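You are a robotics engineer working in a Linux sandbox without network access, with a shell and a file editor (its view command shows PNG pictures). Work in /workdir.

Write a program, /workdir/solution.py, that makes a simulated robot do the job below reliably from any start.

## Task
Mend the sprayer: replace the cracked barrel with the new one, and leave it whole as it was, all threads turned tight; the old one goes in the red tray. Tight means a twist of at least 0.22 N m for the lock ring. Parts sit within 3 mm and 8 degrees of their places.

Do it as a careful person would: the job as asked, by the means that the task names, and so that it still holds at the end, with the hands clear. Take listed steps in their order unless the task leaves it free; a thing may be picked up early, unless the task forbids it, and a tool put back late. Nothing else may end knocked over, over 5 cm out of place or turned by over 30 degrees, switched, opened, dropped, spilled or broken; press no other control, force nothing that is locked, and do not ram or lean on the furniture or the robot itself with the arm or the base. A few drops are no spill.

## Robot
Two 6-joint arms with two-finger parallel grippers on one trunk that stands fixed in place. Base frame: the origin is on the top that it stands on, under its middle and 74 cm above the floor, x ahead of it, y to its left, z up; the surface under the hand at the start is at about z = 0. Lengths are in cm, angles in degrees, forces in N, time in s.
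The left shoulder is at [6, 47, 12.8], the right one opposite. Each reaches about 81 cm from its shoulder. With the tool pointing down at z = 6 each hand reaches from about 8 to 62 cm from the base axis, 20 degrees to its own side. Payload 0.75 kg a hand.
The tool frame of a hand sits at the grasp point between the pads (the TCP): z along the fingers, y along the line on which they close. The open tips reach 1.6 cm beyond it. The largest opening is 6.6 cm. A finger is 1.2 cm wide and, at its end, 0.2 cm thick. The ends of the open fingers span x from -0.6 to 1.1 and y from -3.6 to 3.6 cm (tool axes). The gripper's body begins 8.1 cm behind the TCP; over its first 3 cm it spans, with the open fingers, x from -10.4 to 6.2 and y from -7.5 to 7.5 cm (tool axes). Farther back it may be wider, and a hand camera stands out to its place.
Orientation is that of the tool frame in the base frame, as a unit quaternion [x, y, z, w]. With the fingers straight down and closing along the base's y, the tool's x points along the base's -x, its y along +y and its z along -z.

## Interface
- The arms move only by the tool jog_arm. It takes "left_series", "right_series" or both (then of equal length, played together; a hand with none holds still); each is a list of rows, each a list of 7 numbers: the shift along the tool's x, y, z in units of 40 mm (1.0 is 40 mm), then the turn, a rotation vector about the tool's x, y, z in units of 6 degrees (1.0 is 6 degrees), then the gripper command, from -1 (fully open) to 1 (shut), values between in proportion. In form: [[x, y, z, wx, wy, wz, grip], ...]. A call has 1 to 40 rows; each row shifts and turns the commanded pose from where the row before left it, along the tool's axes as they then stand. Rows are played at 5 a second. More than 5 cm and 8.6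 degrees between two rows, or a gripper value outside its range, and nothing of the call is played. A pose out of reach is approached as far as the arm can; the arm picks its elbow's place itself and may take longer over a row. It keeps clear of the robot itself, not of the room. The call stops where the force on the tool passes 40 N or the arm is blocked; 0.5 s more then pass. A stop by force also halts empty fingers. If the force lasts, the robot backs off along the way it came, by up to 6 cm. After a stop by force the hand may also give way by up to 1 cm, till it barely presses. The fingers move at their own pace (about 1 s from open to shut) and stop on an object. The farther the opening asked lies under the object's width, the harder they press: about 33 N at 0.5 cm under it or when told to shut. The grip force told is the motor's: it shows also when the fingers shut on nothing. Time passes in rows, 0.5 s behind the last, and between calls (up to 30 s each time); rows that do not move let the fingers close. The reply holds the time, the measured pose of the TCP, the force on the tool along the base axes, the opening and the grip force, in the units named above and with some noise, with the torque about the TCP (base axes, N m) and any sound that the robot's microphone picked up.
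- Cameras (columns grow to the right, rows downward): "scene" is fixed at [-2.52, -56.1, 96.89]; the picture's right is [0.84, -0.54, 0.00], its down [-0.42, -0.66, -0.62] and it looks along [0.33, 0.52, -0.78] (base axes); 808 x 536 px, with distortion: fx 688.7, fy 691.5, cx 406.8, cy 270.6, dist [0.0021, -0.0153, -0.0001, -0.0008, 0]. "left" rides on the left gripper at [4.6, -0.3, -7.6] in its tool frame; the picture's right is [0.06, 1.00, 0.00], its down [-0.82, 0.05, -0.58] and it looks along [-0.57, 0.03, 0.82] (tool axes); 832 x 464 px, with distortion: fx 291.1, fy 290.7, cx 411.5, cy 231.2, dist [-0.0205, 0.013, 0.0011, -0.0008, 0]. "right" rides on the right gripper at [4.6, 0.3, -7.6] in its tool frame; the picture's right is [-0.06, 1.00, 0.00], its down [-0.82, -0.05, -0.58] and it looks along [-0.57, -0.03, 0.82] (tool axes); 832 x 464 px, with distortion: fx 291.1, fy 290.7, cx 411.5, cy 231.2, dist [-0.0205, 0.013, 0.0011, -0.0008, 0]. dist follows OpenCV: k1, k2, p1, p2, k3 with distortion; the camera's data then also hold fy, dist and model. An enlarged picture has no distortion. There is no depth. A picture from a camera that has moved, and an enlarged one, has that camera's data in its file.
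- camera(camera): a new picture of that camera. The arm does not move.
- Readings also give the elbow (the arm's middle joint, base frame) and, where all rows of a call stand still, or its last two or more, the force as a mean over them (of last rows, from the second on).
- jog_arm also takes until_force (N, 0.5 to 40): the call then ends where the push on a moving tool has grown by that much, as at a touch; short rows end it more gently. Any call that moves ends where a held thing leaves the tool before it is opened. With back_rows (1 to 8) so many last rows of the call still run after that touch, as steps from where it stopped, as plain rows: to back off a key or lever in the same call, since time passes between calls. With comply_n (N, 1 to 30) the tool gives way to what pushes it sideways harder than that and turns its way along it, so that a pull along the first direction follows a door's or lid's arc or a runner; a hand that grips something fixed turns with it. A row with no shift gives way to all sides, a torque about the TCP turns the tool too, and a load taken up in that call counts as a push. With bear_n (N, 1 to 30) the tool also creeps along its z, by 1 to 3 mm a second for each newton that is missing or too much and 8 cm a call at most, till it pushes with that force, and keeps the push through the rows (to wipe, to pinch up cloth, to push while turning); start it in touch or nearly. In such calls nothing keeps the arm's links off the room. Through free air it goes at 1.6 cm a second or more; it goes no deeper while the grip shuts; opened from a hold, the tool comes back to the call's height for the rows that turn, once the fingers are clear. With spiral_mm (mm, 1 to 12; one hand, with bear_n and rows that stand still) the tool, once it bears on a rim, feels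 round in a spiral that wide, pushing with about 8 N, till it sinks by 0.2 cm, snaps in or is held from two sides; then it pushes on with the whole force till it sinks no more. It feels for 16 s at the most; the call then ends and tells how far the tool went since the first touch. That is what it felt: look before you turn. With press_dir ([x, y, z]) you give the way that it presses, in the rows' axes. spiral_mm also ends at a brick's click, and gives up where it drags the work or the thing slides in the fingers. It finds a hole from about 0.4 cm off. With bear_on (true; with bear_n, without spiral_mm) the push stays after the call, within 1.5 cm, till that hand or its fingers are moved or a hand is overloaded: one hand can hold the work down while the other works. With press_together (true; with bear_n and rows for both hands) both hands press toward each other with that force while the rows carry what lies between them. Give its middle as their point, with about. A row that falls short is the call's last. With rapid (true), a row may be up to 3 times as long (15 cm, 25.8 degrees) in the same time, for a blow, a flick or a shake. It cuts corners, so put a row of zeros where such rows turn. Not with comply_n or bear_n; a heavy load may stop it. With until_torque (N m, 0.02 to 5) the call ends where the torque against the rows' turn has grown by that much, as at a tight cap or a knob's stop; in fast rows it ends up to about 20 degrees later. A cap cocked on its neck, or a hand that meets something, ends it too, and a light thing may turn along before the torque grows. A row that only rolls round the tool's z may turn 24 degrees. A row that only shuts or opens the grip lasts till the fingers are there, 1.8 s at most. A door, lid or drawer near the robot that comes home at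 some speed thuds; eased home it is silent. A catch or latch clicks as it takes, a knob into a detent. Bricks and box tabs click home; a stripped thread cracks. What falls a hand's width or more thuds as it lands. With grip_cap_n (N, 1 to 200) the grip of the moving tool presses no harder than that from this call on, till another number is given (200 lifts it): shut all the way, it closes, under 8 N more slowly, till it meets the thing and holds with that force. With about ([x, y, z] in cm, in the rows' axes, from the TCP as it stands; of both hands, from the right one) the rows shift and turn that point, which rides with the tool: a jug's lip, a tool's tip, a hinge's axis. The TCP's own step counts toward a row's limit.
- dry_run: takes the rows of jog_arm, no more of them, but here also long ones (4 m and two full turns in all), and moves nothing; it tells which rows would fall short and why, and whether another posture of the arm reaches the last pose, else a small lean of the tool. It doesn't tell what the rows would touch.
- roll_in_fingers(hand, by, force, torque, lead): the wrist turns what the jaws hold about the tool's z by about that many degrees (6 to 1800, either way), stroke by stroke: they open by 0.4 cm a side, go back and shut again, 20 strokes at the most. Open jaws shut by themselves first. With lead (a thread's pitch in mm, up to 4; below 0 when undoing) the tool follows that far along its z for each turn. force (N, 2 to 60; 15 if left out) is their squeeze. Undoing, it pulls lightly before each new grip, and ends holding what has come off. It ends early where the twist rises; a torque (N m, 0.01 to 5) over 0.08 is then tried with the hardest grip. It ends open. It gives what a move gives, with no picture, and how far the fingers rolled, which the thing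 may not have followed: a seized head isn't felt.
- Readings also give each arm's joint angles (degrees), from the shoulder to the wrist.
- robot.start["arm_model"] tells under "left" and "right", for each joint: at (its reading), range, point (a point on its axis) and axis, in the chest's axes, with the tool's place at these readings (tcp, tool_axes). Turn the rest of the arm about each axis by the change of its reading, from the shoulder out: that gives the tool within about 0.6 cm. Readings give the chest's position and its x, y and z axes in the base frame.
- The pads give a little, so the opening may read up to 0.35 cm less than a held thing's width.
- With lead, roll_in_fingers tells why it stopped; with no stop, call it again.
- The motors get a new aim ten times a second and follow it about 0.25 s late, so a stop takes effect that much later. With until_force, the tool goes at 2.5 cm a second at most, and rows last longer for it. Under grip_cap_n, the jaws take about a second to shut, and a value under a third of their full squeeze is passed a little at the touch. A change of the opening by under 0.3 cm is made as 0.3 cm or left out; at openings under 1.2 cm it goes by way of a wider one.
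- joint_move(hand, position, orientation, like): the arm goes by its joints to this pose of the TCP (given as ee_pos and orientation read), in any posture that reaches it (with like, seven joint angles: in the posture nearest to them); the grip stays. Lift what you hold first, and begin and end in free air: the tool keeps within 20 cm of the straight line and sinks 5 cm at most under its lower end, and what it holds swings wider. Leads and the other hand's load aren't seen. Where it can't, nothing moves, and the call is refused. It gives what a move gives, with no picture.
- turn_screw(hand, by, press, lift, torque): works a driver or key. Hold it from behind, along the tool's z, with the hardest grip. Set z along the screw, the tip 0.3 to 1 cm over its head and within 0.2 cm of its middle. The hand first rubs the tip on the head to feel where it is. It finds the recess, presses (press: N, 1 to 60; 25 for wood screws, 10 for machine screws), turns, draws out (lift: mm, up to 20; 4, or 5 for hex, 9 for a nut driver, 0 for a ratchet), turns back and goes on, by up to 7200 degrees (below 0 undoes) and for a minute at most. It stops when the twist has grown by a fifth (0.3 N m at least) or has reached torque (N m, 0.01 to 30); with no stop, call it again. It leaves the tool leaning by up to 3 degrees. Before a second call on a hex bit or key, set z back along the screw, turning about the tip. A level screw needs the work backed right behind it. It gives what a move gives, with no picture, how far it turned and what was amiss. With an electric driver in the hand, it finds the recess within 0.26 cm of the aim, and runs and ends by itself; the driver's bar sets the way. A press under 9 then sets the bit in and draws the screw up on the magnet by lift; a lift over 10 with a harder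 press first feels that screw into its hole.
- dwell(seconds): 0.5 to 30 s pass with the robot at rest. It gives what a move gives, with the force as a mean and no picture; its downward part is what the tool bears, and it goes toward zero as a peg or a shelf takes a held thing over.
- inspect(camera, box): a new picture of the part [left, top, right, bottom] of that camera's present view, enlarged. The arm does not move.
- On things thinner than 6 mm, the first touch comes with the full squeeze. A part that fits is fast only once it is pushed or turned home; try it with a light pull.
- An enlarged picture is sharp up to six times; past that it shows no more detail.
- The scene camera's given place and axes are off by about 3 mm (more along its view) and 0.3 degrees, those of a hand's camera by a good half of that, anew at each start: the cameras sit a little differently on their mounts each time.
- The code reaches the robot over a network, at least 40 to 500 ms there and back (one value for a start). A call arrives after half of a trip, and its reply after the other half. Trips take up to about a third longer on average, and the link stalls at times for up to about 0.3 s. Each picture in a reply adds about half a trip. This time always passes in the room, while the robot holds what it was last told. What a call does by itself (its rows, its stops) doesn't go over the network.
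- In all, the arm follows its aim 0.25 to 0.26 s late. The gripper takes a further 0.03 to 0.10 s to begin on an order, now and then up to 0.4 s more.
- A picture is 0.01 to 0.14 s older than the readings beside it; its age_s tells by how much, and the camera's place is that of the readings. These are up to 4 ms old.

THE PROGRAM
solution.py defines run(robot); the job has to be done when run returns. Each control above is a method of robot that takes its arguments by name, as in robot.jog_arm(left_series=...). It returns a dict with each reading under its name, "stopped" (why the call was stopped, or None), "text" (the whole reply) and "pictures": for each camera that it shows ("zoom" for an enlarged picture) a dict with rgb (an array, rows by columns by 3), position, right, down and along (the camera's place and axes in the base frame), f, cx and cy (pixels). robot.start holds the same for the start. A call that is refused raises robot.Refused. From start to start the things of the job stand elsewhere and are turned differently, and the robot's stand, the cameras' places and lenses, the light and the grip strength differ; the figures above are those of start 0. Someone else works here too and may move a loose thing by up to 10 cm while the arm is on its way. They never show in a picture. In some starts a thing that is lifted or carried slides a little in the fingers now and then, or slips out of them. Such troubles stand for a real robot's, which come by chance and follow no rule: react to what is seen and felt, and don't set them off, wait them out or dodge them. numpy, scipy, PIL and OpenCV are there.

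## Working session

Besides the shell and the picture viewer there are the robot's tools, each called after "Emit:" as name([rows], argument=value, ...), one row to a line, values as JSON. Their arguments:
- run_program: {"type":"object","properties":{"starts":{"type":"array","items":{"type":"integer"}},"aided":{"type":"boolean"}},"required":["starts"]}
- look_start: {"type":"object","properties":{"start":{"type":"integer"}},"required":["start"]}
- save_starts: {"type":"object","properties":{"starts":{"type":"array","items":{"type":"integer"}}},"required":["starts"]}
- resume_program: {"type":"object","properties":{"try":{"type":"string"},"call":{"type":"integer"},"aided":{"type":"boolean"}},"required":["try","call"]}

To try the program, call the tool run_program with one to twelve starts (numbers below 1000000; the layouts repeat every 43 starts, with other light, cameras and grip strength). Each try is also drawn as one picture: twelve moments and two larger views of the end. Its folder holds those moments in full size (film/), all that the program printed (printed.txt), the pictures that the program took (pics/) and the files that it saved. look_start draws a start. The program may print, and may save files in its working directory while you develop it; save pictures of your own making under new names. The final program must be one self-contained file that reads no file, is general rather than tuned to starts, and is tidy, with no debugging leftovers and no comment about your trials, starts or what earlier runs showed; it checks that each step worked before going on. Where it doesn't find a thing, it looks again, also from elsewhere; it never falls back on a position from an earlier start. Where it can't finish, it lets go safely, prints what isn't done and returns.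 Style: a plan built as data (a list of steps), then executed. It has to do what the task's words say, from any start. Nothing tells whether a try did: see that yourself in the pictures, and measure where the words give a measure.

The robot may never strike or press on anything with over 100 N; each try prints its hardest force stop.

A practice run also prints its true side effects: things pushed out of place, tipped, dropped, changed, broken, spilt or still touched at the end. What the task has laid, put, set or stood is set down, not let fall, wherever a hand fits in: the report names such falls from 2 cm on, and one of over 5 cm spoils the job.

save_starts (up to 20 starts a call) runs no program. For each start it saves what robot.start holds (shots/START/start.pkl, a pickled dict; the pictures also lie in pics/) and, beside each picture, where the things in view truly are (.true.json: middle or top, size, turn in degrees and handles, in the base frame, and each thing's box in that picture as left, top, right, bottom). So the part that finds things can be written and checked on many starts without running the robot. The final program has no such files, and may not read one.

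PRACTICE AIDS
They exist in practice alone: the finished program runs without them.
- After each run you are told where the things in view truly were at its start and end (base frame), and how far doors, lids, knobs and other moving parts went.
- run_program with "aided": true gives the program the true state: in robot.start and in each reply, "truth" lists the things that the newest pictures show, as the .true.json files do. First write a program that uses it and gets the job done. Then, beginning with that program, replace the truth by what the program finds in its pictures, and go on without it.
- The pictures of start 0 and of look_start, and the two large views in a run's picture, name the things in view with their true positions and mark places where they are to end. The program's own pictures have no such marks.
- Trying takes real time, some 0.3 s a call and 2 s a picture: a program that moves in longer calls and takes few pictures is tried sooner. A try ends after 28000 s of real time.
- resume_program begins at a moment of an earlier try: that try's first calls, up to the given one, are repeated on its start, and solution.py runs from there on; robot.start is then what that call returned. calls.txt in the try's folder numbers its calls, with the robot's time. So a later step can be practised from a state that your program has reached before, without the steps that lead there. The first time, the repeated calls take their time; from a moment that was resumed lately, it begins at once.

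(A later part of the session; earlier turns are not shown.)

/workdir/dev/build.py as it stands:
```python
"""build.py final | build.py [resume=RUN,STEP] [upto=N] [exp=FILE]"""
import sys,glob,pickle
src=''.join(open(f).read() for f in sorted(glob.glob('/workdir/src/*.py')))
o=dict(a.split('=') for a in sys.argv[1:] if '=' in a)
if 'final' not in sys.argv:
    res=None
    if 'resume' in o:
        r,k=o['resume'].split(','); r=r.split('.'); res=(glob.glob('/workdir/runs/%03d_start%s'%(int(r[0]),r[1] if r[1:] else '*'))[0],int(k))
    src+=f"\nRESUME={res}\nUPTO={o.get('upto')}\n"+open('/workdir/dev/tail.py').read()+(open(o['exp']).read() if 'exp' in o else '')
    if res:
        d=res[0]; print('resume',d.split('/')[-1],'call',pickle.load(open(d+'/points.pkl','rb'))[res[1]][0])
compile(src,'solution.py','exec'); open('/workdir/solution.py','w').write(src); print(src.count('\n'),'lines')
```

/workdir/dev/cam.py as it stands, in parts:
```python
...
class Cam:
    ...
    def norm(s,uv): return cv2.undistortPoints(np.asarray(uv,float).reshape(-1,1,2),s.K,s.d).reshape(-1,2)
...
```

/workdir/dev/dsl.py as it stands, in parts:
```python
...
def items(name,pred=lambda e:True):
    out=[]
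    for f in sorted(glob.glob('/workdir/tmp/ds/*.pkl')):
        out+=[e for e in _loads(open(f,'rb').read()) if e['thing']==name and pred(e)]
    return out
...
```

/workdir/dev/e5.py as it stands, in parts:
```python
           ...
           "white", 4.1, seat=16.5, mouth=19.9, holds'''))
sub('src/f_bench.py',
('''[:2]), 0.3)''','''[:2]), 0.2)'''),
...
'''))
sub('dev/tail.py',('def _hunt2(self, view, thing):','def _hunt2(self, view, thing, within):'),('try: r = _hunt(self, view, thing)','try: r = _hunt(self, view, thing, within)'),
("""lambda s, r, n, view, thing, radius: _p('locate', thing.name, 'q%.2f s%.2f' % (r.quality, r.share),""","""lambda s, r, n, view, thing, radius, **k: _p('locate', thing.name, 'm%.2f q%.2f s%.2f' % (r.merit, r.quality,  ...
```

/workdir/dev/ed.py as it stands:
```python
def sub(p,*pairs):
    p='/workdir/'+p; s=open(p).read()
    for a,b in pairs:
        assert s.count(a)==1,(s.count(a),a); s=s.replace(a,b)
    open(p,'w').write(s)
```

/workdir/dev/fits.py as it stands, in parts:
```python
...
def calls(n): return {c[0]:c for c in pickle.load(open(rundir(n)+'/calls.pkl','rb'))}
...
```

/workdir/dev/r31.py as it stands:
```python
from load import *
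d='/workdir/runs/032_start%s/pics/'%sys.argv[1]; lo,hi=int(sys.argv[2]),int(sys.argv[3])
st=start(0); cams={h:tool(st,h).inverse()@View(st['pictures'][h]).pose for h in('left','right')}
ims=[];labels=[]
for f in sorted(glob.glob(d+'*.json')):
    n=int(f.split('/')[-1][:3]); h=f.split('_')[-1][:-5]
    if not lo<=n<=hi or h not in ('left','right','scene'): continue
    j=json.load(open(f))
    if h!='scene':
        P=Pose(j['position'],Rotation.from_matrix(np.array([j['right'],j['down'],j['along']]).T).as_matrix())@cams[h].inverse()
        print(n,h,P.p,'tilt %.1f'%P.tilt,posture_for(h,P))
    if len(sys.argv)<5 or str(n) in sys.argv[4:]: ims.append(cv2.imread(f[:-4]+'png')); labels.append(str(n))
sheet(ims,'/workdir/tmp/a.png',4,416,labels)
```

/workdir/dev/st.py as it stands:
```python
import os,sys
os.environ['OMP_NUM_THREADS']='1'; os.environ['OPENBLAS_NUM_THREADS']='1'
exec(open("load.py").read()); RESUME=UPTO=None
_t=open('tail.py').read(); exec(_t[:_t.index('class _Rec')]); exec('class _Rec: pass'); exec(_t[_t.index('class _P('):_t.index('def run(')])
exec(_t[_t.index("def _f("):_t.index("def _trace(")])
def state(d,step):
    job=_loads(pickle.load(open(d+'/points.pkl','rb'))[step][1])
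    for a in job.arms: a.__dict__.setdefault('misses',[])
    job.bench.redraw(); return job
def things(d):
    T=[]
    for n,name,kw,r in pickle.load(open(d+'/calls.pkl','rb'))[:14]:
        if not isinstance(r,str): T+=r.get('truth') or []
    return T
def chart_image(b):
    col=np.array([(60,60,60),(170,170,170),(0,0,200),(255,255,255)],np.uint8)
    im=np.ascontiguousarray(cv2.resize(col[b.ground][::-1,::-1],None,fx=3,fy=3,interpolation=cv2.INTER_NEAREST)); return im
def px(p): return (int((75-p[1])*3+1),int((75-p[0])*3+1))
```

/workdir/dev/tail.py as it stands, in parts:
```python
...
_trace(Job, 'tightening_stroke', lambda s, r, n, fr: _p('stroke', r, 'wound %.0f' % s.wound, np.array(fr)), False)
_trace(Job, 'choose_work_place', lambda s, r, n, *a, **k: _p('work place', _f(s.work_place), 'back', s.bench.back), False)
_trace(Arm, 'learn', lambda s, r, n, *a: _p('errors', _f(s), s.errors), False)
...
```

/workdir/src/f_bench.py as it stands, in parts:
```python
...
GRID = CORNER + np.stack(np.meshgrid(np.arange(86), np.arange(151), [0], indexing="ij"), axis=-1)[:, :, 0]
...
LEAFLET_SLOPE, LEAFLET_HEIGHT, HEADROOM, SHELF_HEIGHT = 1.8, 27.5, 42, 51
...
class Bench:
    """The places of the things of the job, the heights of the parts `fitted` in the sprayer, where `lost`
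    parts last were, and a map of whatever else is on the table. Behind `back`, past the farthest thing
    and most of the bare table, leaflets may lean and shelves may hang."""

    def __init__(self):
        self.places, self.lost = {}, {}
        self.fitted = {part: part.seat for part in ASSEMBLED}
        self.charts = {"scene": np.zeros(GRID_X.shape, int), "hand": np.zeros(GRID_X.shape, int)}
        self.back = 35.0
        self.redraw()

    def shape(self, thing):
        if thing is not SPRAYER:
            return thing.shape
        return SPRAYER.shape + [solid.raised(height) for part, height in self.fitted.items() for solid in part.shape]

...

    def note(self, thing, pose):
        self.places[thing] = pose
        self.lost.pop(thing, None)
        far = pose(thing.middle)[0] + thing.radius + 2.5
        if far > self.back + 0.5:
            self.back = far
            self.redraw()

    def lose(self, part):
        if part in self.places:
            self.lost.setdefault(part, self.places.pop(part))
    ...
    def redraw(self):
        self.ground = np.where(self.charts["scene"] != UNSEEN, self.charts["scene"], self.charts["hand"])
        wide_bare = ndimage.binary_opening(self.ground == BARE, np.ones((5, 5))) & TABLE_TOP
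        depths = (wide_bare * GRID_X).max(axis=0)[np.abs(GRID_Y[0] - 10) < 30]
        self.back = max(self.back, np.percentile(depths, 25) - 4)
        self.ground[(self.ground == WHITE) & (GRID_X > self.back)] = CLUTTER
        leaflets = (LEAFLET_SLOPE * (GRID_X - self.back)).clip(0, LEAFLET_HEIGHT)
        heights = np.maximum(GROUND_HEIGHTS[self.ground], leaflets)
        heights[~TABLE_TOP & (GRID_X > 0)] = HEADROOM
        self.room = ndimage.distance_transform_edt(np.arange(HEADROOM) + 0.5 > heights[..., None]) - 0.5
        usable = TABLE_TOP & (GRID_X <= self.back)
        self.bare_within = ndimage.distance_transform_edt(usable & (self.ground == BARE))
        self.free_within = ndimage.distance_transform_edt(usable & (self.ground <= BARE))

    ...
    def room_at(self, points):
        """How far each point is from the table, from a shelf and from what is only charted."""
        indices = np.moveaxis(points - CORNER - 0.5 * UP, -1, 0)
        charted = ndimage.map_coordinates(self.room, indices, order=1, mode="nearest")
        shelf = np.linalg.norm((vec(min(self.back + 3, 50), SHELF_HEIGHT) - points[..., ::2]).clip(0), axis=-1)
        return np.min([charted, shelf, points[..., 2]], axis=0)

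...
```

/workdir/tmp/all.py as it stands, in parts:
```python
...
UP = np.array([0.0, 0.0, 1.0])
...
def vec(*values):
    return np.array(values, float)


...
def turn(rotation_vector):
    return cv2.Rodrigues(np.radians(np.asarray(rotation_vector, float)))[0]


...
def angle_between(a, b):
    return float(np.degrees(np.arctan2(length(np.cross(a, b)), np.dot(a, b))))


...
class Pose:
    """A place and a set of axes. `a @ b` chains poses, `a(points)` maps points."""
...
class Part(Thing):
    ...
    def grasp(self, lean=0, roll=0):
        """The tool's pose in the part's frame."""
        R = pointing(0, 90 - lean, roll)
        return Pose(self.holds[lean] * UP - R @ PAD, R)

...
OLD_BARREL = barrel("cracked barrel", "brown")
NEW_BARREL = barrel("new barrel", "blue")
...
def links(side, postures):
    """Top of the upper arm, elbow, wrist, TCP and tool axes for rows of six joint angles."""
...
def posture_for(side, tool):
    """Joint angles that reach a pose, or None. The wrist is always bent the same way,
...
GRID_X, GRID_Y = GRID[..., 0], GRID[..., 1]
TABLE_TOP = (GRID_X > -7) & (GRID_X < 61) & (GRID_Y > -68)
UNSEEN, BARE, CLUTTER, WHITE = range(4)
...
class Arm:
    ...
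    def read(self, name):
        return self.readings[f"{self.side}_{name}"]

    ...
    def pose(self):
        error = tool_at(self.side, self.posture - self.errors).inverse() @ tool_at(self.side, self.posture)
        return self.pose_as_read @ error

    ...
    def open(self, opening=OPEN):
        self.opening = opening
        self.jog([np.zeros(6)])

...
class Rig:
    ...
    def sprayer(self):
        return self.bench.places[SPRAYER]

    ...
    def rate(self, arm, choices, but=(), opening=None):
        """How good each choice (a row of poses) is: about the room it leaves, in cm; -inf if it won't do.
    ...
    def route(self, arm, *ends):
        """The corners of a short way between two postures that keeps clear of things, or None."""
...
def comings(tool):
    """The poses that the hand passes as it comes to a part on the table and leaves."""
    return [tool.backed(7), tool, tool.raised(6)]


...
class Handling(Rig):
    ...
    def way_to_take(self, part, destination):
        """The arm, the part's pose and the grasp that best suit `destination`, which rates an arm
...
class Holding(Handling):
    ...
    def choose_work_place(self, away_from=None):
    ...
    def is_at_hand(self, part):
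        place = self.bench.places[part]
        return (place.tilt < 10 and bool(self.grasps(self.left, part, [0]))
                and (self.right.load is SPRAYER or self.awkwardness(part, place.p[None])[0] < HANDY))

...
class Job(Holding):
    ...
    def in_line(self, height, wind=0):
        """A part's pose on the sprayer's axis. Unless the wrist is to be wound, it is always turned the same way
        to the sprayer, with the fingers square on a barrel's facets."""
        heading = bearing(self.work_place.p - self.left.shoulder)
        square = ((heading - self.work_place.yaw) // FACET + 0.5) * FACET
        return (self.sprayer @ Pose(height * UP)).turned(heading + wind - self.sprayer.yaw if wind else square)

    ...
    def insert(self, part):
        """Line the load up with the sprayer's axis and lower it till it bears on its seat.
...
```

```bash
cd /workdir/dev; awk '/STEP 6/,/STEP 7/' ../runs/036_start109/trace.txt | grep -v errors | cut -c1-200 | tail -14; grep "work place" ../runs/036_start109/trace.txt; cat > r36.py <<'EOF'
exec(open('st.py').read())
d='/workdir/runs/036_start109'; job=state(d,7); b=job.bench; arm=job.left
C=pickle.load(open(d+'/calls.pkl','rb'))
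n,name,kw,r=[c for c in C if c[0]==129][0]
P=arm.pose
for k,row in enumerate(kw['left_series']):
    P=P@Pose(np.array(row[:3])*4,turn(np.array(row[3:6])*6)); q=posture_for('left',P)
    if q is None: print(k+1,P.p); continue
    top,el,wr,tcp,ax=links('left',q); print(k+1,P.p.round(1),'tilt %.0f'%P.tilt,'wrist',wr[0].round(1),'elbow',el[0].round(1),q.round())
print(r['text']); print(b.back)
print([(t['name'],t['centre'],t['size'],t.get('tilt')) for t in things(d) if t['name']=='leaflet'][:6])
im=chart_image(b); cv2.line(im,px((b.back,75)),px((b.back,-75)),(0,255,0),1); cv2.imwrite('/workdir/tmp/b.png',cv2.resize(im,None,fx=2,fy=2,interpolation=cv2.INTER_NEAREST))
EOF
python3 r36.py; ls ../runs/036_start109/film ../runs/036_start109/pics | head -40
```

```text
117  248.1    hold q0.93 s0.76 /1 foot [-0.05 -0.07  2.12] axis [ -0.59  -0.15 -57.3 ] mid [25.69 10.61 18.03] TRUE [26.0, 10.9, 18.0] y22 t1 h 16.91
117  248.1   lift_out lock ring
117  248.1    eases_to 18.00 0.10
119  252.1     bear L [4.00 1.74] 1.64 [25.61 10.57 20.95] w5.35 F[-0.3 -0.8 -6.2] tw-0.01 q6 -150.8
120  253.5   park L
121  260.1    travel L <[27.9  59.03  6.12] y-150 t179.4> off [ 0.07 -0.47 -0.02] 2.4 q [ 30. -11. 136.  -3.  55.   1.]
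122  260.1    hold q0.84 s0.91 /10 foot [-0.08 -0.    2.22] axis [  1.22   0.43 -57.29] mid [28.03 58.56  5.18] TRUE [28.1, 58.6, 5.1] y-36 t3 h 4.58
122  260.1    set_down L <[28. 59.  0.] y30 t0.0>
123  262.6     settle L 1 calls off [ 0.04  0.05 -0.1 ] 0.3
125  267.8     bear L [3.00 3.50] 0.80 [28.09 59.07  2.19] w5.35 F[2.4 1.1 7.6] tw-0.01 q6 -1.7
126  269.8     open L [6.60] None [28.08 59.07  2.21] w6.60 F[-3.4 -0.4 -0.7] tw0.08 q6 -1.8
128  272.2     locate lock ring m0.96 q0.96 s1.00 [28.21 59.11  1.24] y29.7 t1.3 TRUE [28.2, 59.1, 1.3] y-37 t0
128  272.2  PRINT done: unscrew the lock ring
128  272.2  === STEP 7 put the cracked barrel in the red tray real 431 s
 13   33.2  work place <[26. 11.  0.] y-112 t0.0> back 48.462068228132374
 32   71.6   work place <[26. 11.  0.] y-112 t0.0> back 48.462068228132374
1 [29.4 59.1  9.2] tilt 179 wrist [29.1 58.9 29.2] elbow [ 5.6 46.8 43.4] [ 27. -12. 130.   0.  61.  -2.]
2 [31.7 59.  11.4] tilt 174 wrist [29.9 58.2 31.3] elbow [ 5.1 46.6 43.4] [ 25. -13. 127.   0.  61.  -2.]
3 [34.3 58.6 14.3] tilt 169 wrist [30.7 57.2 33.9] elbow [ 4.4 46.3 43.3] [ 22. -14. 123.   0.  61.  -2.]
4 [36.6 58.  17.4] tilt 164 wrist [31.3 56.1 36.5] elbow [ 3.8 46.2 43.3] [ 20. -16. 119.  -0.  61.  -2.]
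5 [38.5 57.  20.6] tilt 158 wrist [31.5 54.9 39.2] elbow [ 3.1 46.1 43.2] [ 17. -17. 115.  -0.  61.  -2.]
6 [40.2 55.9 24. ] tilt 153 wrist [31.4 53.7 41.8] elbow [ 2.4 46.1 43.2] [ 15. -18. 111.  -0.  61.  -2.]
7 [41.4 54.6 27.4] tilt 148 wrist [31.1 52.4 44.4] elbow [ 1.8 46.1 43.1] [ 12. -19. 107.  -0.  61.  -2.]
8 [42.3 53.1 30.9] tilt 143 wrist [30.4 51.2 46.9] elbow [ 1.1 46.2 43. ] [ 10. -21. 103.  -0.  61.  -2.]
9 [42.8 51.6 34.5] tilt 138 wrist [29.5 50.1 49.4] elbow [ 0.5 46.3 42.9] [  7. -22.  99.  -1.  61.  -1.]
10 [42.9 50.1 38.1] tilt 133 wrist [28.4 49.  51.8] elbow [-0.1 46.5 42.8] [  5. -23.  95.  -1.  61.  -1.]
11 [42.6 48.5 41.7] tilt 128 wrist [27. 48. 54.] elbow [-0.8 46.7 42.6] [  3. -24.  92.  -1.  61.  -1.]
12 [42.7 46.3 43.2] tilt 127 wrist [26.7 46.8 55.2] elbow [-0.6 47.1 42.7] [ -1. -24.  89.  -1.  62.  -1.]
13 [43.4 42.9 41.4] tilt 131 wrist [28.5 44.7 54.6] elbow [ 0.9 47.5 43. ] [ -6. -21.  88.  -1.  64.  -1.]
14 [43.7 39.5 39.6] tilt 135 wrist [30.  42.3 53.9] elbow [ 2.5 47.7 43.2] [-11. -18.  87.  -1.  66.  -0.]
15 [43.6 36.  37.9] tilt 140 wrist [31.2 39.7 53.1] elbow [ 3.9 47.6 43.3] [-16. -15.  86.  -1.  69.   0.]
16 [43.  32.5 36.1] tilt 144 wrist [32.1 36.9 52.3] elbow [ 5.4 47.2 43.4] [-21. -13.  85.  -0.  71.   1.]
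17 [42.1 29.1 34.4] tilt 148 wrist [32.6 33.9 51.3] elbow [ 6.7 46.7 43.4] [-26. -10.  84.  -0.  73.   1.]
18 [40.8 25.9 32.7] tilt 152 wrist [32.8 30.8 50.4] elbow [ 7.9 45.9 43.3] [-31.  -7.  84.  -0.  76.   1.]
19 [39.1 22.8 31. ] tilt 156 wrist [32.7 27.5 49.3] elbow [ 9.  44.8 43.2] [-36.  -4.  83.  -0.  78.   2.]
20 [37.2 19.9 29.3] tilt 160 wrist [32.1 24.3 48.2] elbow [ 9.8 43.7 43. ] [-41.  -2.  82.   0.  80.   2.]
21 [34.9 17.1 27.7] tilt 165 wrist [31.1 21.  46.9] elbow [10.5 42.3 42.7] [-46.   1.  81.   0.  83.   3.]
22 [32.3 14.7 26.1] tilt 169 wrist [29.8 17.7 45.7] elbow [11.  40.9 42.3] [-51.   4.  80.   0.  85.   3.]
23 [29.5 12.5 24.5] tilt 173 wrist [28.  14.5 44.3] elbow [11.2 39.3 41.9] [-56.   6.  79.   0.  87.   4.]
24 [27.  11.  23.2] tilt 176 wrist [26.3 12.1 43.2] elbow [11.2 38.  41.6] [-60.   9.  78.   0.  89.   4.]
25 [25.8 10.3 22.6] tilt 178 wrist [25.3 10.9 42.6] elbow [11.2 37.3 41.4] [-62.  10.  78.   0.  90.   4.]
time: 276.3
left_ee_pos: [42.54, 48.7, 38.18]
left_orientation: [-0.063, 0.919, 0.009, 0.39]
left_contact_force: [-1.7, -0.9, 1.5]
left_moment: [0.09, 0.09, 0.08]
left_grip_width: 6.6
left_gripper_force: 0.0
left_joint angles: [-1.0, -23.0, 0.0, 94.8, -3.4, 62.5, 7.1]
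left_elbow: [-0.2, 46.9, 42.7]
right_ee_pos: [23.15, 2.9, 10.24]
right_orientation: [-0.272, 0.736, 0.187, 0.592]
right_contact_force: [0.7, -0.2, -0.1]
right_moment: [0.01, -0.07, 0.04]
right_grip_width: 1.39
right_gripper_force: 26.1
right_joint angles: [87.3, 25.3, 0.0, 113.3, -113.4, 53.9, 138.7]
right_elbow: [6.89, -28.8, 37.42]
left joints allow a turn about the tool's z of: [180.0, -160.0]
chest position: [0.0, 0.01, 12.79]
chest axes: [[1.0, 0.0, 0.0], [0.0, 1.0, -0.0001], [0.0, 0.0001, 1.0]]
stops so far: 1, the hardest at 40 N
stopped in row 13 (left hand): the force on the tool passed its limit at 40 N (the readings are from after the stop); the commanded pose is now the measured one
48.462068228132374
[('leaflet', [51.5, -45.0, 13.3], [42.0, 19.3, 26.5], 0), ('leaflet', [52.5, 61.0, 69.3], [42.0, 19.3, 26.5], 0), ('leaflet', [51.5, -45.0, 13.3], [42.0, 19.3, 26.5], 0), ('leaflet', [52.5, 61.0, 69.3], [42.0, 19.3, 26.5], 0), ('leaflet', [50.2, 14.7, 13.3], [42.0, 19.3, 26.5], 0), ('leaflet', [52.5, 61.0, 69.3], [42.0, 19.3, 26.5], 0)]
../runs/036_start109/film:
00_0s.png
01_26s.png
02_46s.png
03_84s.png
04_111s.png
05_140s.png
06_183s.png
07_230s.png
08_295s.png
09_415s.png
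10_513s.png
11_614s.png

../runs/036_start109/pics:
000_left.json
000_left.png
000_right.json
000_right.png
000_scene.json
000_scene.png
002_scene.json
002_scene.png
005_right.json
005_right.png
009_left.json
009_left.png
012_left.json
012_left.png
016_right.json
016_right.png
017_scene.json
017_scene.png
019_right.json
019_right.png
023_right.json
023_right.png
031_right.json
031_right.png
040_right.json
```

View /workdir/runs/036_start109/film.png

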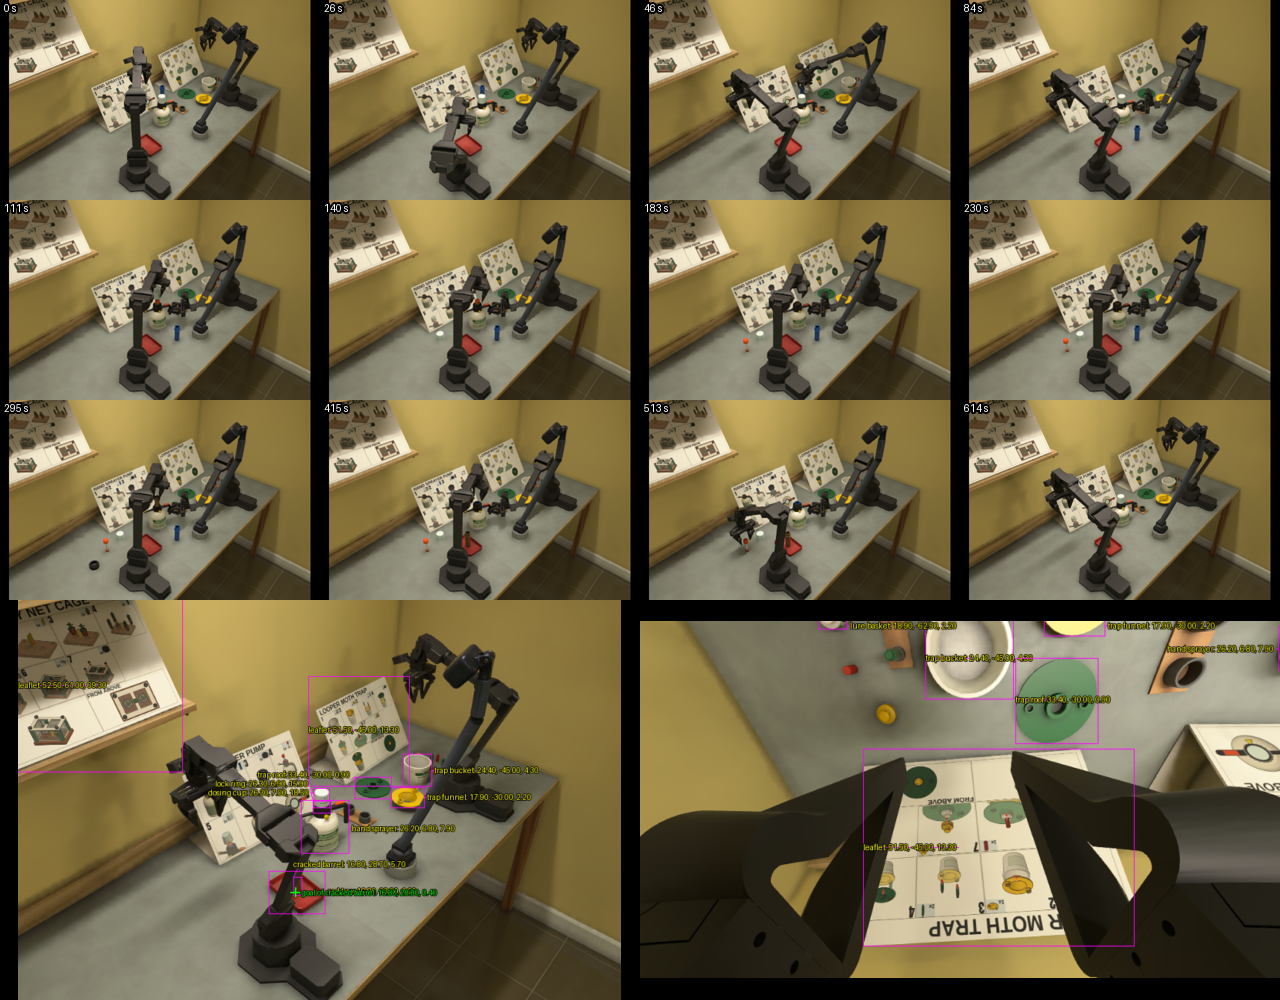

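```bash
cd /workdir/dev; cat > r37.py <<'EOF'
exec(open('st.py').read())
rows={}
for d in sorted(glob.glob('/workdir/runs/03[1356]_*')+glob.glob('/workdir/runs/027_*')+glob.glob('/workdir/runs/025_*')):
    job=state(d,1); b=job.bench
    wide=ndimage.binary_opening(b.ground==BARE,np.ones((5,5)))&TABLE_TOP
    depths=(wide*GRID_X).max(axis=0)[np.abs(GRID_Y[0]-10)<30]; est=np.percentile(depths,25)-4
    far={t.name[:4]:p(t.middle)[0]+t.radius+2.5 for t,p in b.places.items()}
    L={(round(t['centre'][0]-9.65,1),round(t['centre'][1]),round(t['centre'][2])) for n,name,kw,r in pickle.load(open(d+'/calls.pkl','rb')) if not isinstance(r,str) for t in r.get('truth') or [] if t['name']=='leaflet'}
    rows.setdefault(int(d.split('start')[1])%43,[]).append((est,far,sorted(L),job.sprayer.p[:2].round(),b.places[NEW_BARREL].p[:2].round()))
for k in sorted(rows):
    R=rows[k]; L=sorted(set(sum((r[2] for r in R),[])))
    print(k,'chart',[round(r[0]) for r in R],' '.join('%s %.0f'%kv for kv in R[0][1].items()),'barrel y',R[0][4][1],L)
EOF
python3 r37.py
```

```text
0 chart [46, 45] spra 39 red  45 new  28 barrel y -10.0 [(50.5, 5, 13), (51.9, -40, 13)]
1 chart [45, 44] spra 33 red  39 new  28 barrel y -8.0 [(48.9, 15, 13), (51.9, -40, 13)]
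2 chart [43, 32] spra 51 red  30 new  34 barrel y -13.0 [(51.6, 2, 13), (51.9, -50, 13)]
3 chart [43, 45] spra 42 red  41 new  25 barrel y -16.0 [(49.1, -8, 13), (51.9, -55, 13), (52.9, 51, 69)]
4 chart [46] spra 31 red  39 new  42 barrel y -16.0 [(49.6, -12, 13), (51.9, -65, 13)]
5 chart [34, 42] spra 39 red  40 new  23 barrel y -6.0 [(45.0, 21, 13), (46.9, -40, 13)]
6 chart [46] spra 30 red  36 new  38 barrel y -1.0 [(50.4, -8, 13), (51.9, -55, 13), (52.9, 51, 69)]
7 chart [41] spra 31 red  41 new  38 barrel y 7.0 [(46.0, 21, 13), (46.9, -40, 13)]
8 chart [16] spra 34 red  24 new  13 barrel y -7.0 [(36.6, 0, 13), (41.9, -45, 13), (42.9, 61, 69)]
9 chart [46, 46] spra 36 red  43 new  50 barrel y -4.0 [(50.8, 10, 13), (51.9, -45, 13)]
10 chart [46] spra 31 red  40 new  49 barrel y 8.0 [(50.6, 9, 13), (51.9, -45, 13)]
11 chart [39, 38] spra 28 red  40 new  31 barrel y -34.0 [(43.2, -10, 13), (46.9, -60, 13), (47.9, 46, 69)]
12 chart [46, 44, 45] spra 39 red  36 new  43 barrel y -20.0 [(49.0, -13, 13), (51.9, -60, 13), (52.9, 46, 69)]
13 chart [45, 46] spra 36 red  35 new  33 barrel y -13.0 [(49.8, 5, 13), (51.9, -40, 13)]
14 chart [36, 36] spra 34 red  25 new  10 barrel y -9.0 [(39.1, -1, 13), (41.9, -50, 13), (42.9, 56, 69)]
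15 chart [33, 34, 33, 33] spra 25 red  32 new  13 barrel y -15.0 [(38.5, 11, 13), (41.9, -50, 13)]
16 chart [44, 44] spra 43 red  35 new  35 barrel y -9.0 [(49.6, 9, 13), (51.9, -45, 13)]
17 chart [37, 37] spra 33 red  22 new  34 barrel y -22.0 [(41.1, 7, 13), (41.9, -50, 13), (42.9, 56, 69)]
18 chart [39, 39, 40] spra 38 red  28 new  40 barrel y -21.0 [(43.6, 2, 13), (46.9, -50, 13), (47.9, 56, 69)]
19 chart [35, 30] spra 39 red  32 new  22 barrel y 1.0 [(40.6, 7, 13), (41.9, -45, 13), (42.9, 61, 69)]
20 chart [39, 38] spra 32 red  38 new  35 barrel y -31.0 [(43.1, -7, 13), (46.9, -60, 13), (47.9, 46, 69)]
21 chart [43, 45] spra 30 red  32 new  43 barrel y -8.0 [(48.4, -7, 13), (51.9, -60, 13), (52.9, 46, 69)]
22 chart [41, 42] spra 32 red  34 new  28 barrel y -13.0 [(45.1, 12, 13), (46.9, -40, 13)]
23 chart [37, 37] spra 34 red  24 new  49 barrel y -13.0 [(40.6, 15, 13), (41.9, -45, 13), (42.9, 61, 69)]
24 chart [38, 38] spra 33 red  34 new  17 barrel y -14.0 [(42.8, 5, 13), (46.9, -45, 13), (47.9, 61, 69)]
25 chart [33, 32] spra 28 red  25 new  18 barrel y -22.0 [(36.1, -3, 13), (41.9, -50, 13), (42.9, 56, 69)]
26 chart [39, 39, 40] spra 27 red  34 new  37 barrel y -31.0 [(42.9, -10, 13), (46.9, -60, 13), (47.9, 46, 69)]
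27 chart [46, 46, 47, 46] spra 40 red  41 new  24 barrel y -13.0 [(50.5, 23, 13), (51.9, -40, 13)]
28 chart [39] spra 35 red  27 new  35 barrel y -21.0 [(41.9, -50, 13), (42.4, 12, 13), (42.9, 56, 69)]
29 chart [36] spra 36 red  28 new  16 barrel y -5.0 [(40.1, 5, 13), (41.9, -45, 13), (42.9, 61, 69)]
30 chart [38, 36, 37] spra 29 red  26 new  14 barrel y -14.0 [(40.5, -1, 13), (41.9, -50, 13), (42.9, 56, 69)]
31 chart [32] spra 31 red  50 new  23 barrel y -11.0 [(50.4, 10, 13), (51.9, -45, 13)]
```

```bash
cd /workdir/dev; cat > /tmp/e3.py <<'EOF'
import sys; sys.path.insert(0,'/workdir/dev')
from ed import sub
sub('src/f_bench.py',
('''Behind `back`, past the farthest thing
    and most of the bare table, leaflets may lean and shelves may hang."""''','''Behind `back` (an x for each y
    of the grid), past the things and most of the bare table, leaflets may lean and shelves may hang."""'''),
('''        self.back = 35.0
''','''        self.back = np.full(GRID.shape[1], 35.0)
'''),
('''    def note(self, thing, pose):
        self.places[thing] = pose
        self.lost.pop(thing, None)
        far = pose(thing.middle)[0] + thing.radius + 2.5
        if far > self.back + 0.5:
            self.back = far
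            self.redraw()
''','''    def note(self, thing, pose):
        """A large thing shows how deep the table is; a part may stand in a gap between leaflets."""
        self.places[thing] = pose
        self.lost.pop(thing, None)
        x, y, _ = pose(thing.middle)
        far = (x + thing.radius + 2.5) * (np.abs(GRID_Y[0] - y) < (9 if isinstance(thing, Part) else np.inf))
        if (far > self.back + 0.5).any():
            self.back = np.maximum(self.back, far)
            self.redraw()
'''),
('''        self.back = max(self.back, np.percentile''','''        self.back = np.maximum(self.back, np.percentile'''),
('''        shelf = np.linalg.norm((vec(min(self.back + 3, 50), SHELF_HEIGHT) - points[..., ::2]).clip(0), axis=-1)
''','''        shelf_edge = vec(min(self.back.min() + 2, 50), SHELF_HEIGHT)
        shelf = np.linalg.norm((shelf_edge - points[..., ::2]).clip(0), axis=-1)
'''))
sub('dev/tail.py',("'back', s.bench.back)","'back', s.bench.back.min(), s.bench.back.max())"))
sub('dev/st.py',("    job.bench.redraw(); return job","""    b=job.bench
    if np.ndim(b.back)==0:
        b.back=np.full(151,35.); b.redraw()
        for t,p in list(b.places.items()): b.note(t,p)
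        if job.first_place: b.back=np.maximum(b.back,job.first_place.p[0]+7.8)
    b.redraw(); return job"""))
EOF
python3 /tmp/e3.py; awk 'length>120' ../src/*.py; grep -n "\.back\b" ../src/*.py | cut -c1-150
cat > r38.py <<'EOF'
exec(open('st.py').read())
seen=set()
for d in sorted(glob.glob('/workdir/runs/03[1356]_*')+glob.glob('/workdir/runs/027_*')+glob.glob('/workdir/runs/025_*'))[::-1]:
    k=int(d.split('start')[1])%43
    if k in seen: continue
    seen.add(k); job=state(d,1); b=job.bench; job.choose_work_place(); W=job.work_place
    s='at hand'
    if not job.is_at_hand(NEW_BARREL):
        way=job.way_to_take(NEW_BARREL,job.parking); s='NONE'
        if way:
            arm,place,g=way; s='%s lean %.0f r %.1f'%(arm.side,180-angle_between(g.axis,UP),job.rate(arm,[comings(place@g)],[NEW_BARREL],5.75)[0])
    print(k,'back %.0f %.0f'%(b.back.min(),b.back.max()),W.p[:2],'barrel',b.places[NEW_BARREL].p[:2].round(),s,flush=True)
job=state('/workdir/runs/036_start109',7); arm=job.left
goal=posture_for('left',job.in_line(7.3+4)@OLD_BARREL.grasp()); C=job.route(arm,arm.posture,goal); print(links('left',C)[3])
EOF
python3 r38.py
```

```text
../src/f_bench.py:48:        self.back = np.full(GRID.shape[1], 35.0)
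../src/f_bench.py:65:        if (far > self.back + 0.5).any():
../src/f_bench.py:66:            self.back = np.maximum(self.back, far)
../src/f_bench.py:96:        middle = self.open_ground(view) & TABLE_TOP & (GRID_X < self.back) & (GRID_Y > -30)
../src/f_bench.py:116:        self.back = np.maximum(self.back, np.percentile(depths, 25) - 4)
../src/f_bench.py:117:        self.ground[(self.ground == WHITE) & (GRID_X > self.back)] = CLUTTER
../src/f_bench.py:118:        leaflets = (LEAFLET_SLOPE * (GRID_X - self.back)).clip(0, LEAFLET_HEIGHT)
../src/f_bench.py:122:        usable = TABLE_TOP & (GRID_X <= self.back)
../src/f_bench.py:136:        shelf_edge = vec(min(self.back.min() + 2, 50), SHELF_HEIGHT)
31 back 50 50 [23.38 12.5 ] barrel [ 19. -11.] left lean 15 r 3.3
30 back 37 37 [12.  3.] barrel [  9. -13.] left lean 25 r 3.2
29 back 36 36 [26. 11.] barrel [12. -5.] left lean 0 r 3.0
28 back 39 39 [24.  7.] barrel [ 31. -21.] right lean 75 r 1.8
27 back 46 46 [28. 13.] barrel [ 20. -13.] right lean 15 r 3.0
26 back 40 40 [12.  5.] barrel [ 33. -31.] right lean 75 r 1.7
25 back 35 35 [16.  3.] barrel [ 14. -22.] right lean 25 r 2.9
24 back 38 38 [24. 11.] barrel [ 13. -14.] right lean 25 r 2.9
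23 back 37 48 [26. 11.] barrel [ 44. -13.] right lean 25 r 2.8
22 back 42 42 [26. 11.] barrel [ 24. -13.] right lean 25 r 2.9
21 back 45 45 [10.  5.] barrel [39. -8.] left lean 45 r 2.9
20 back 38 38 [16.  7.] barrel [ 30. -31.] right lean 75 r 1.2
16 back 44 44 [32. 15.] barrel [31. -9.] right lean 0 r 3.1
15 back 35 35 [14.  7.] barrel [  8. -15.] right lean 25 r 2.7
12 back 45 45 [16.  3.] barrel [ 38. -21.] right lean 25 r 3.0
19 back 39 39 [28. 13.] barrel [18.  2.] at hand
18 back 40 40 [14.  3.] barrel [ 36. -21.] right lean 25 r 3.0
17 back 37 37 [26. 11.] barrel [ 28. -22.] right lean 65 r 0.2
14 back 36 36 [22.  9.] barrel [ 5. -9.] left lean 15 r 3.0
13 back 46 46 [28. 13.] barrel [ 29. -13.] right lean 15 r 3.0
9 back 46 50 [22.  5.] barrel [46. -5.] right lean 25 r 3.0
5 back 42 42 [28. 13.] barrel [24. -6.] left lean 55 r 0.6
2 back 51 51 [36. 21.] barrel [ 30. -13.] right lean 15 r 3.0
1 back 44 44 [22.  9.] barrel [23. -9.] left lean 15 r 3.3
0 back 45 45 [28. 13.] barrel [ 24. -10.] right lean 15 r 3.0
11 back 41 41 [16.  7.] barrel [ 27. -33.] right lean 25 r 3.3
10 back 46 49 [18.  9.] barrel [44.  8.] left lean 15 r 3.1
8 back 35 35 [24. 11.] barrel [ 8. -7.] right lean 25 r 3.3
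6 back 46 46 [12.  7.] barrel [34. -1.] left lean 15 r 2.8
3 back 45 45 [22.  9.] barrel [ 21. -16.] right lean 25 r 2.9
7 back 41 41 [18.  9.] barrel [34.  7.] left lean 0 r 3.1
4 back 46 46 [14.  7.] barrel [ 37. -16.] left lean 55 r 2.3
[[28.22 59.03  8.18]
 [28.22 59.04 20.98]
 [25.58 10.46 22.02]]
```

```bash
cd /workdir/dev; cat ../runs/032_start26/printed.txt; python3 r31.py 26 0 999 | awk '{print $1}' | tr '\n' ' '; echo; python3 r31.py 26 135 260
```

```text
done: look over the table
done: choose a place to work
done: bring the new barrel within reach
done: slide the sprayer there and steady it
done: take off the dosing cup
done: take out the plunger
unscrew the lock ring: the left arm was stopped: stopped in row 5 (left hand): the held thing left the tool; the commanded pose is now the measured one
done: unscrew the lock ring
done: put the cracked barrel in the red tray
done: put in the new barrel
done: put on the lock ring
done: turn the lock ring tight
done: put in the plunger
done: put on the dosing cup
done: slide the sprayer back
done: see that the cracked barrel is still in the tray
done: take the hands clear
0 0 4 8 10 14 18 21 30 37 41 55 59 61 72 81 83 85 97 105 108 110 120 123 125 127 139 141 152 154 162 168 175 177 179 191 192 198 200 202 205 206 209 215 218 235 238 240 246 248 251 253 268 270 272 285 287 301 303 322 325 332 334 343 346 349 355 357 364 375 378 380 
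139 left [12.79  6.99 21.67] tilt 179.5 [-80.15   9.06  80.63  -0.45  90.41 148.18]
141 left [12.8   7.04 19.97] tilt 179.6 [-80.14   8.99  83.97  -0.43  87.08 148.61]
152 left [12.7   6.85 21.44] tilt 179.5 [-80.41   9.55  80.4   -0.22  90.51 148.14]
154 left [12.82  6.89 20.2 ] tilt 179.6 [-80.17   9.35  83.05  -0.37  87.74 148.41]
162 left [12.73  6.99 18.62] tilt 179.8 [ -80.35    9.33   86.09   -0.21   84.71 -151.66]
168 left [27.67 58.42  5.54] tilt 177.4 [ 29.45  -9.45 136.03  -2.47  55.08  -2.66]
175 left [28.1  58.94  8.15] tilt 178.2 [ 28.58 -11.41 132.    -0.28  61.2   -4.31]
177 left [13.25  7.18 21.31] tilt 179.1 [-79.93   9.32  80.98   0.5   90.49   6.51]
179 left [12.72  6.84 19.94] tilt 179.5 [-80.46   9.69  83.08  -0.08  87.76   6.  ]
191 left [25.91 10.9  17.29] tilt 179.3 [-60.8   10.64  86.85  -0.69  82.29 -13.82]
192 left [25.91 10.91 17.28] tilt 179.3 [-60.79  10.63  86.89  -0.69  82.28 -13.82]
198 left [27.04 12.12 16.51] tilt 178.2 [-58.8   11.27  87.5   -0.22  83.03 -12.52]
200 left [20.76 22.3  21.15] tilt 179.0 [-58.96 -14.02 108.28  -0.25  84.78  -3.32]
202 left [20.47 22.72 20.89] tilt 179.6 [-58.96 -14.14 108.89  -0.35  85.51  -2.85]
205 left [20.16 23.87 17.64] tilt 179.3 [ -58.25  -15.21  116.17   -0.37   79.68 -121.51]
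206 left [20.15 23.87 17.64] tilt 179.3 [ -58.27  -15.22  116.18   -0.37   79.69 -121.53]
209 left [21.13 23.33 13.88] tilt 179.2 [ -57.21  -11.42  119.95   -0.28   72.22 -120.83]
215 left [12.66  7.05 29.49] tilt 179.3 [-80.88  11.31  62.38   0.74 106.4    5.88]
218 left [12.92  6.56 28.04] tilt 179.3 [-80.27  12.11  64.13  -0.04 104.45   5.77]
235 left [12.64  7.09 22.01] tilt 179.3 [-80.67   8.29  81.03   0.22  90.02  -2.17]
238 left [28.08 58.35  9.12] tilt 178.1 [ 28.41 -13.44 131.86  -1.69  62.72  -3.43]
240 left [28.11 58.74  5.91] tilt 179.3 [ 28.1   -9.6  135.26  -0.21  54.97  -4.65]
246 left [11.63  7.14 21.15] tilt 175.1 [-83.98  10.23  80.17   4.06  92.37  -0.32]
248 left [11.57  7.08 21.17] tilt 175.3 [-83.97  10.3   80.02   3.88  92.41  -0.32]
251 left [11.57  7.07 21.19] tilt 175.3 [-83.97  10.31  79.98   3.88  92.41  -0.33]
253 left [12.76  6.92 21.  ] tilt 178.5 [-79.86   9.76  80.96  -1.16  90.2    5.03]
```

View /workdir/tmp/a.png

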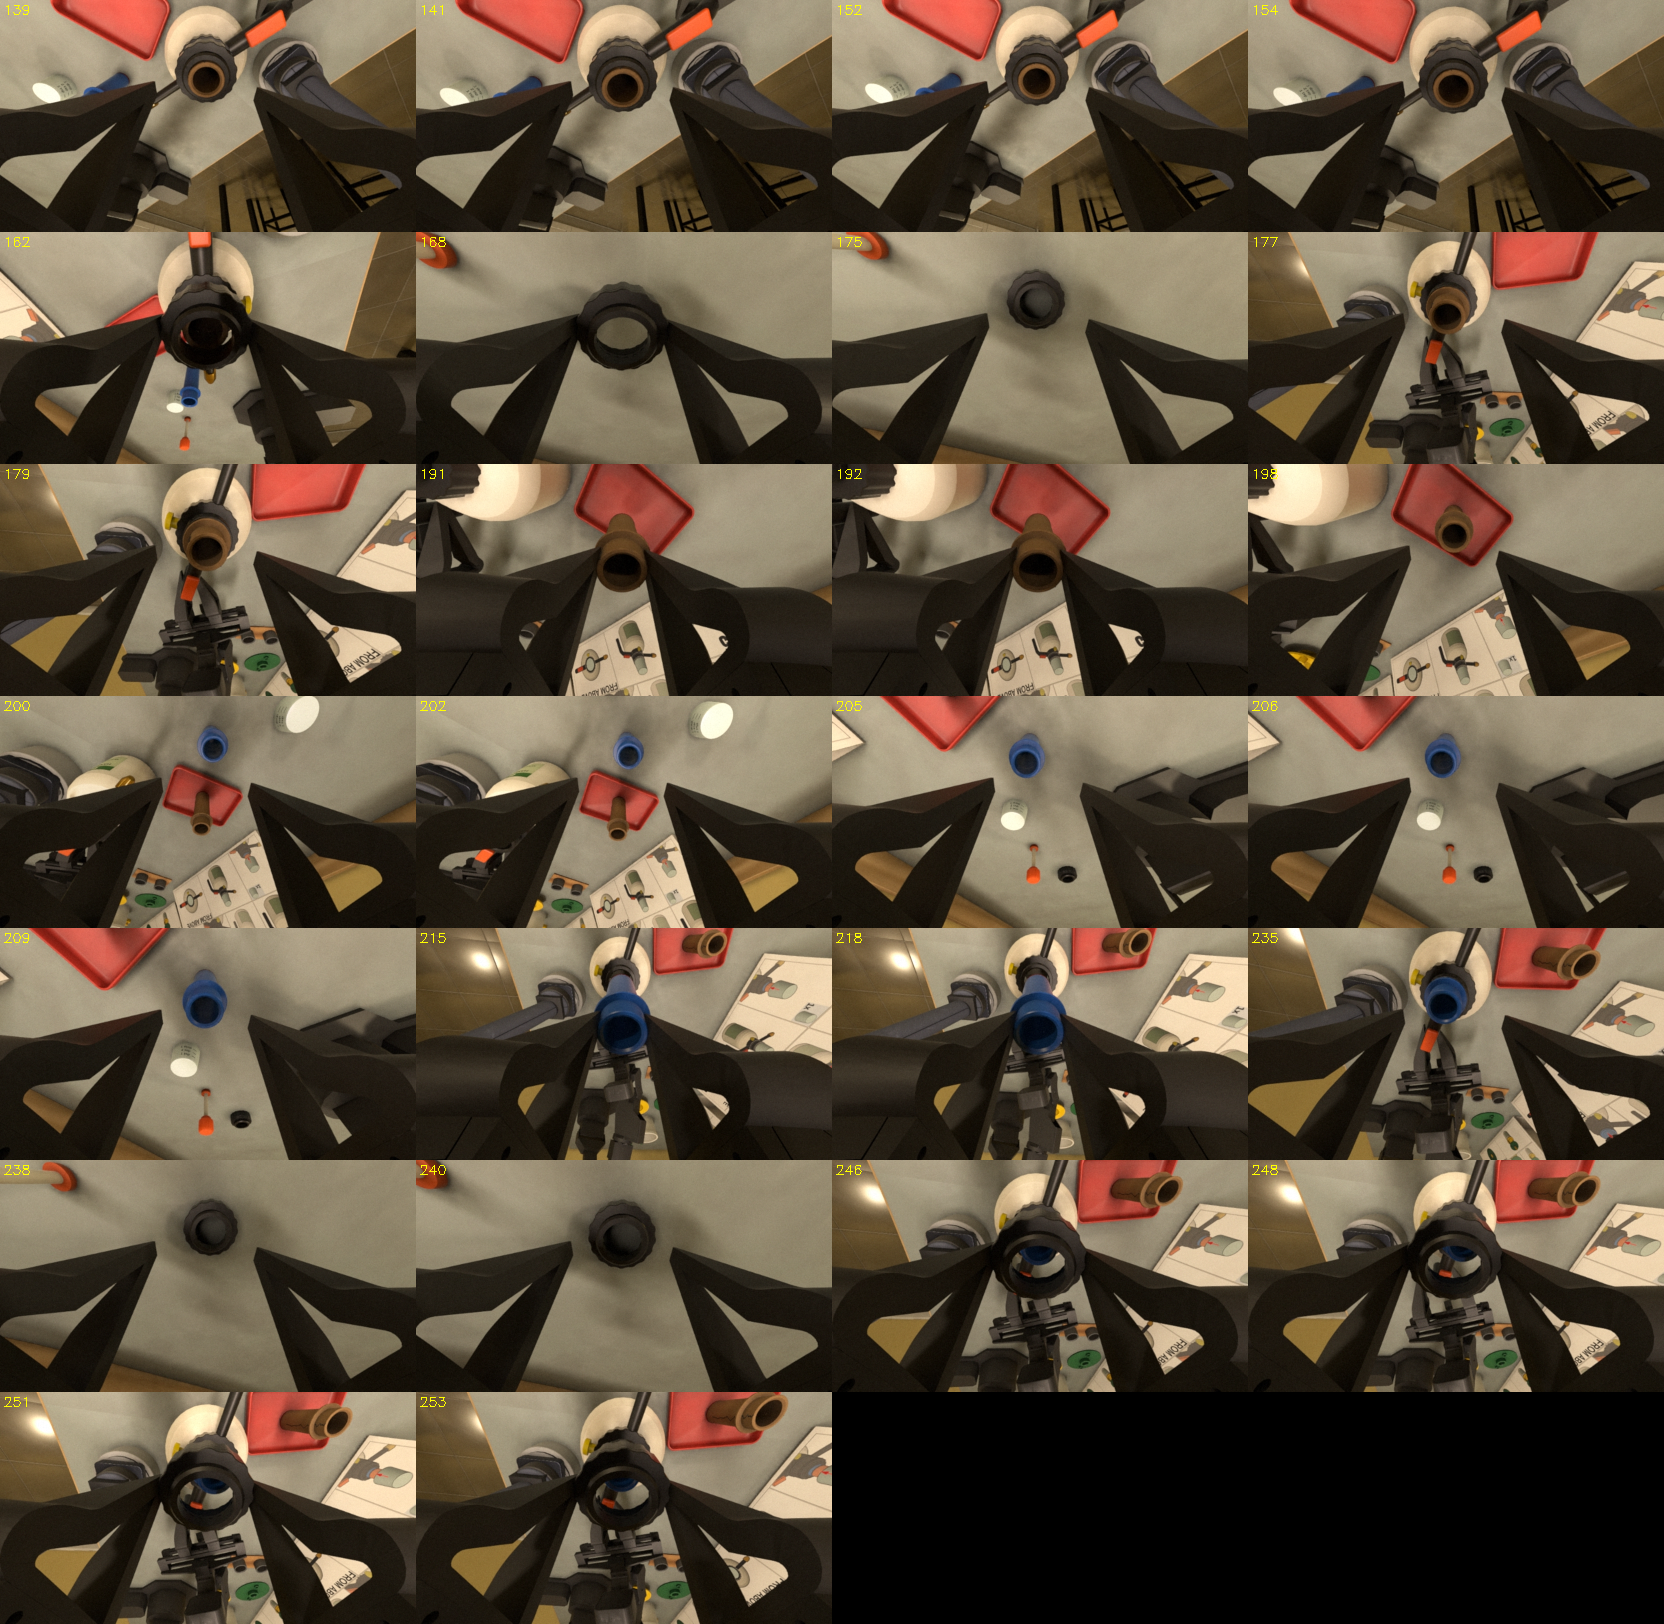

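```bash
cd /workdir/dev; python3 build.py; cp -r ../src ../tmp/src_037
```

```text
2152 lines
```

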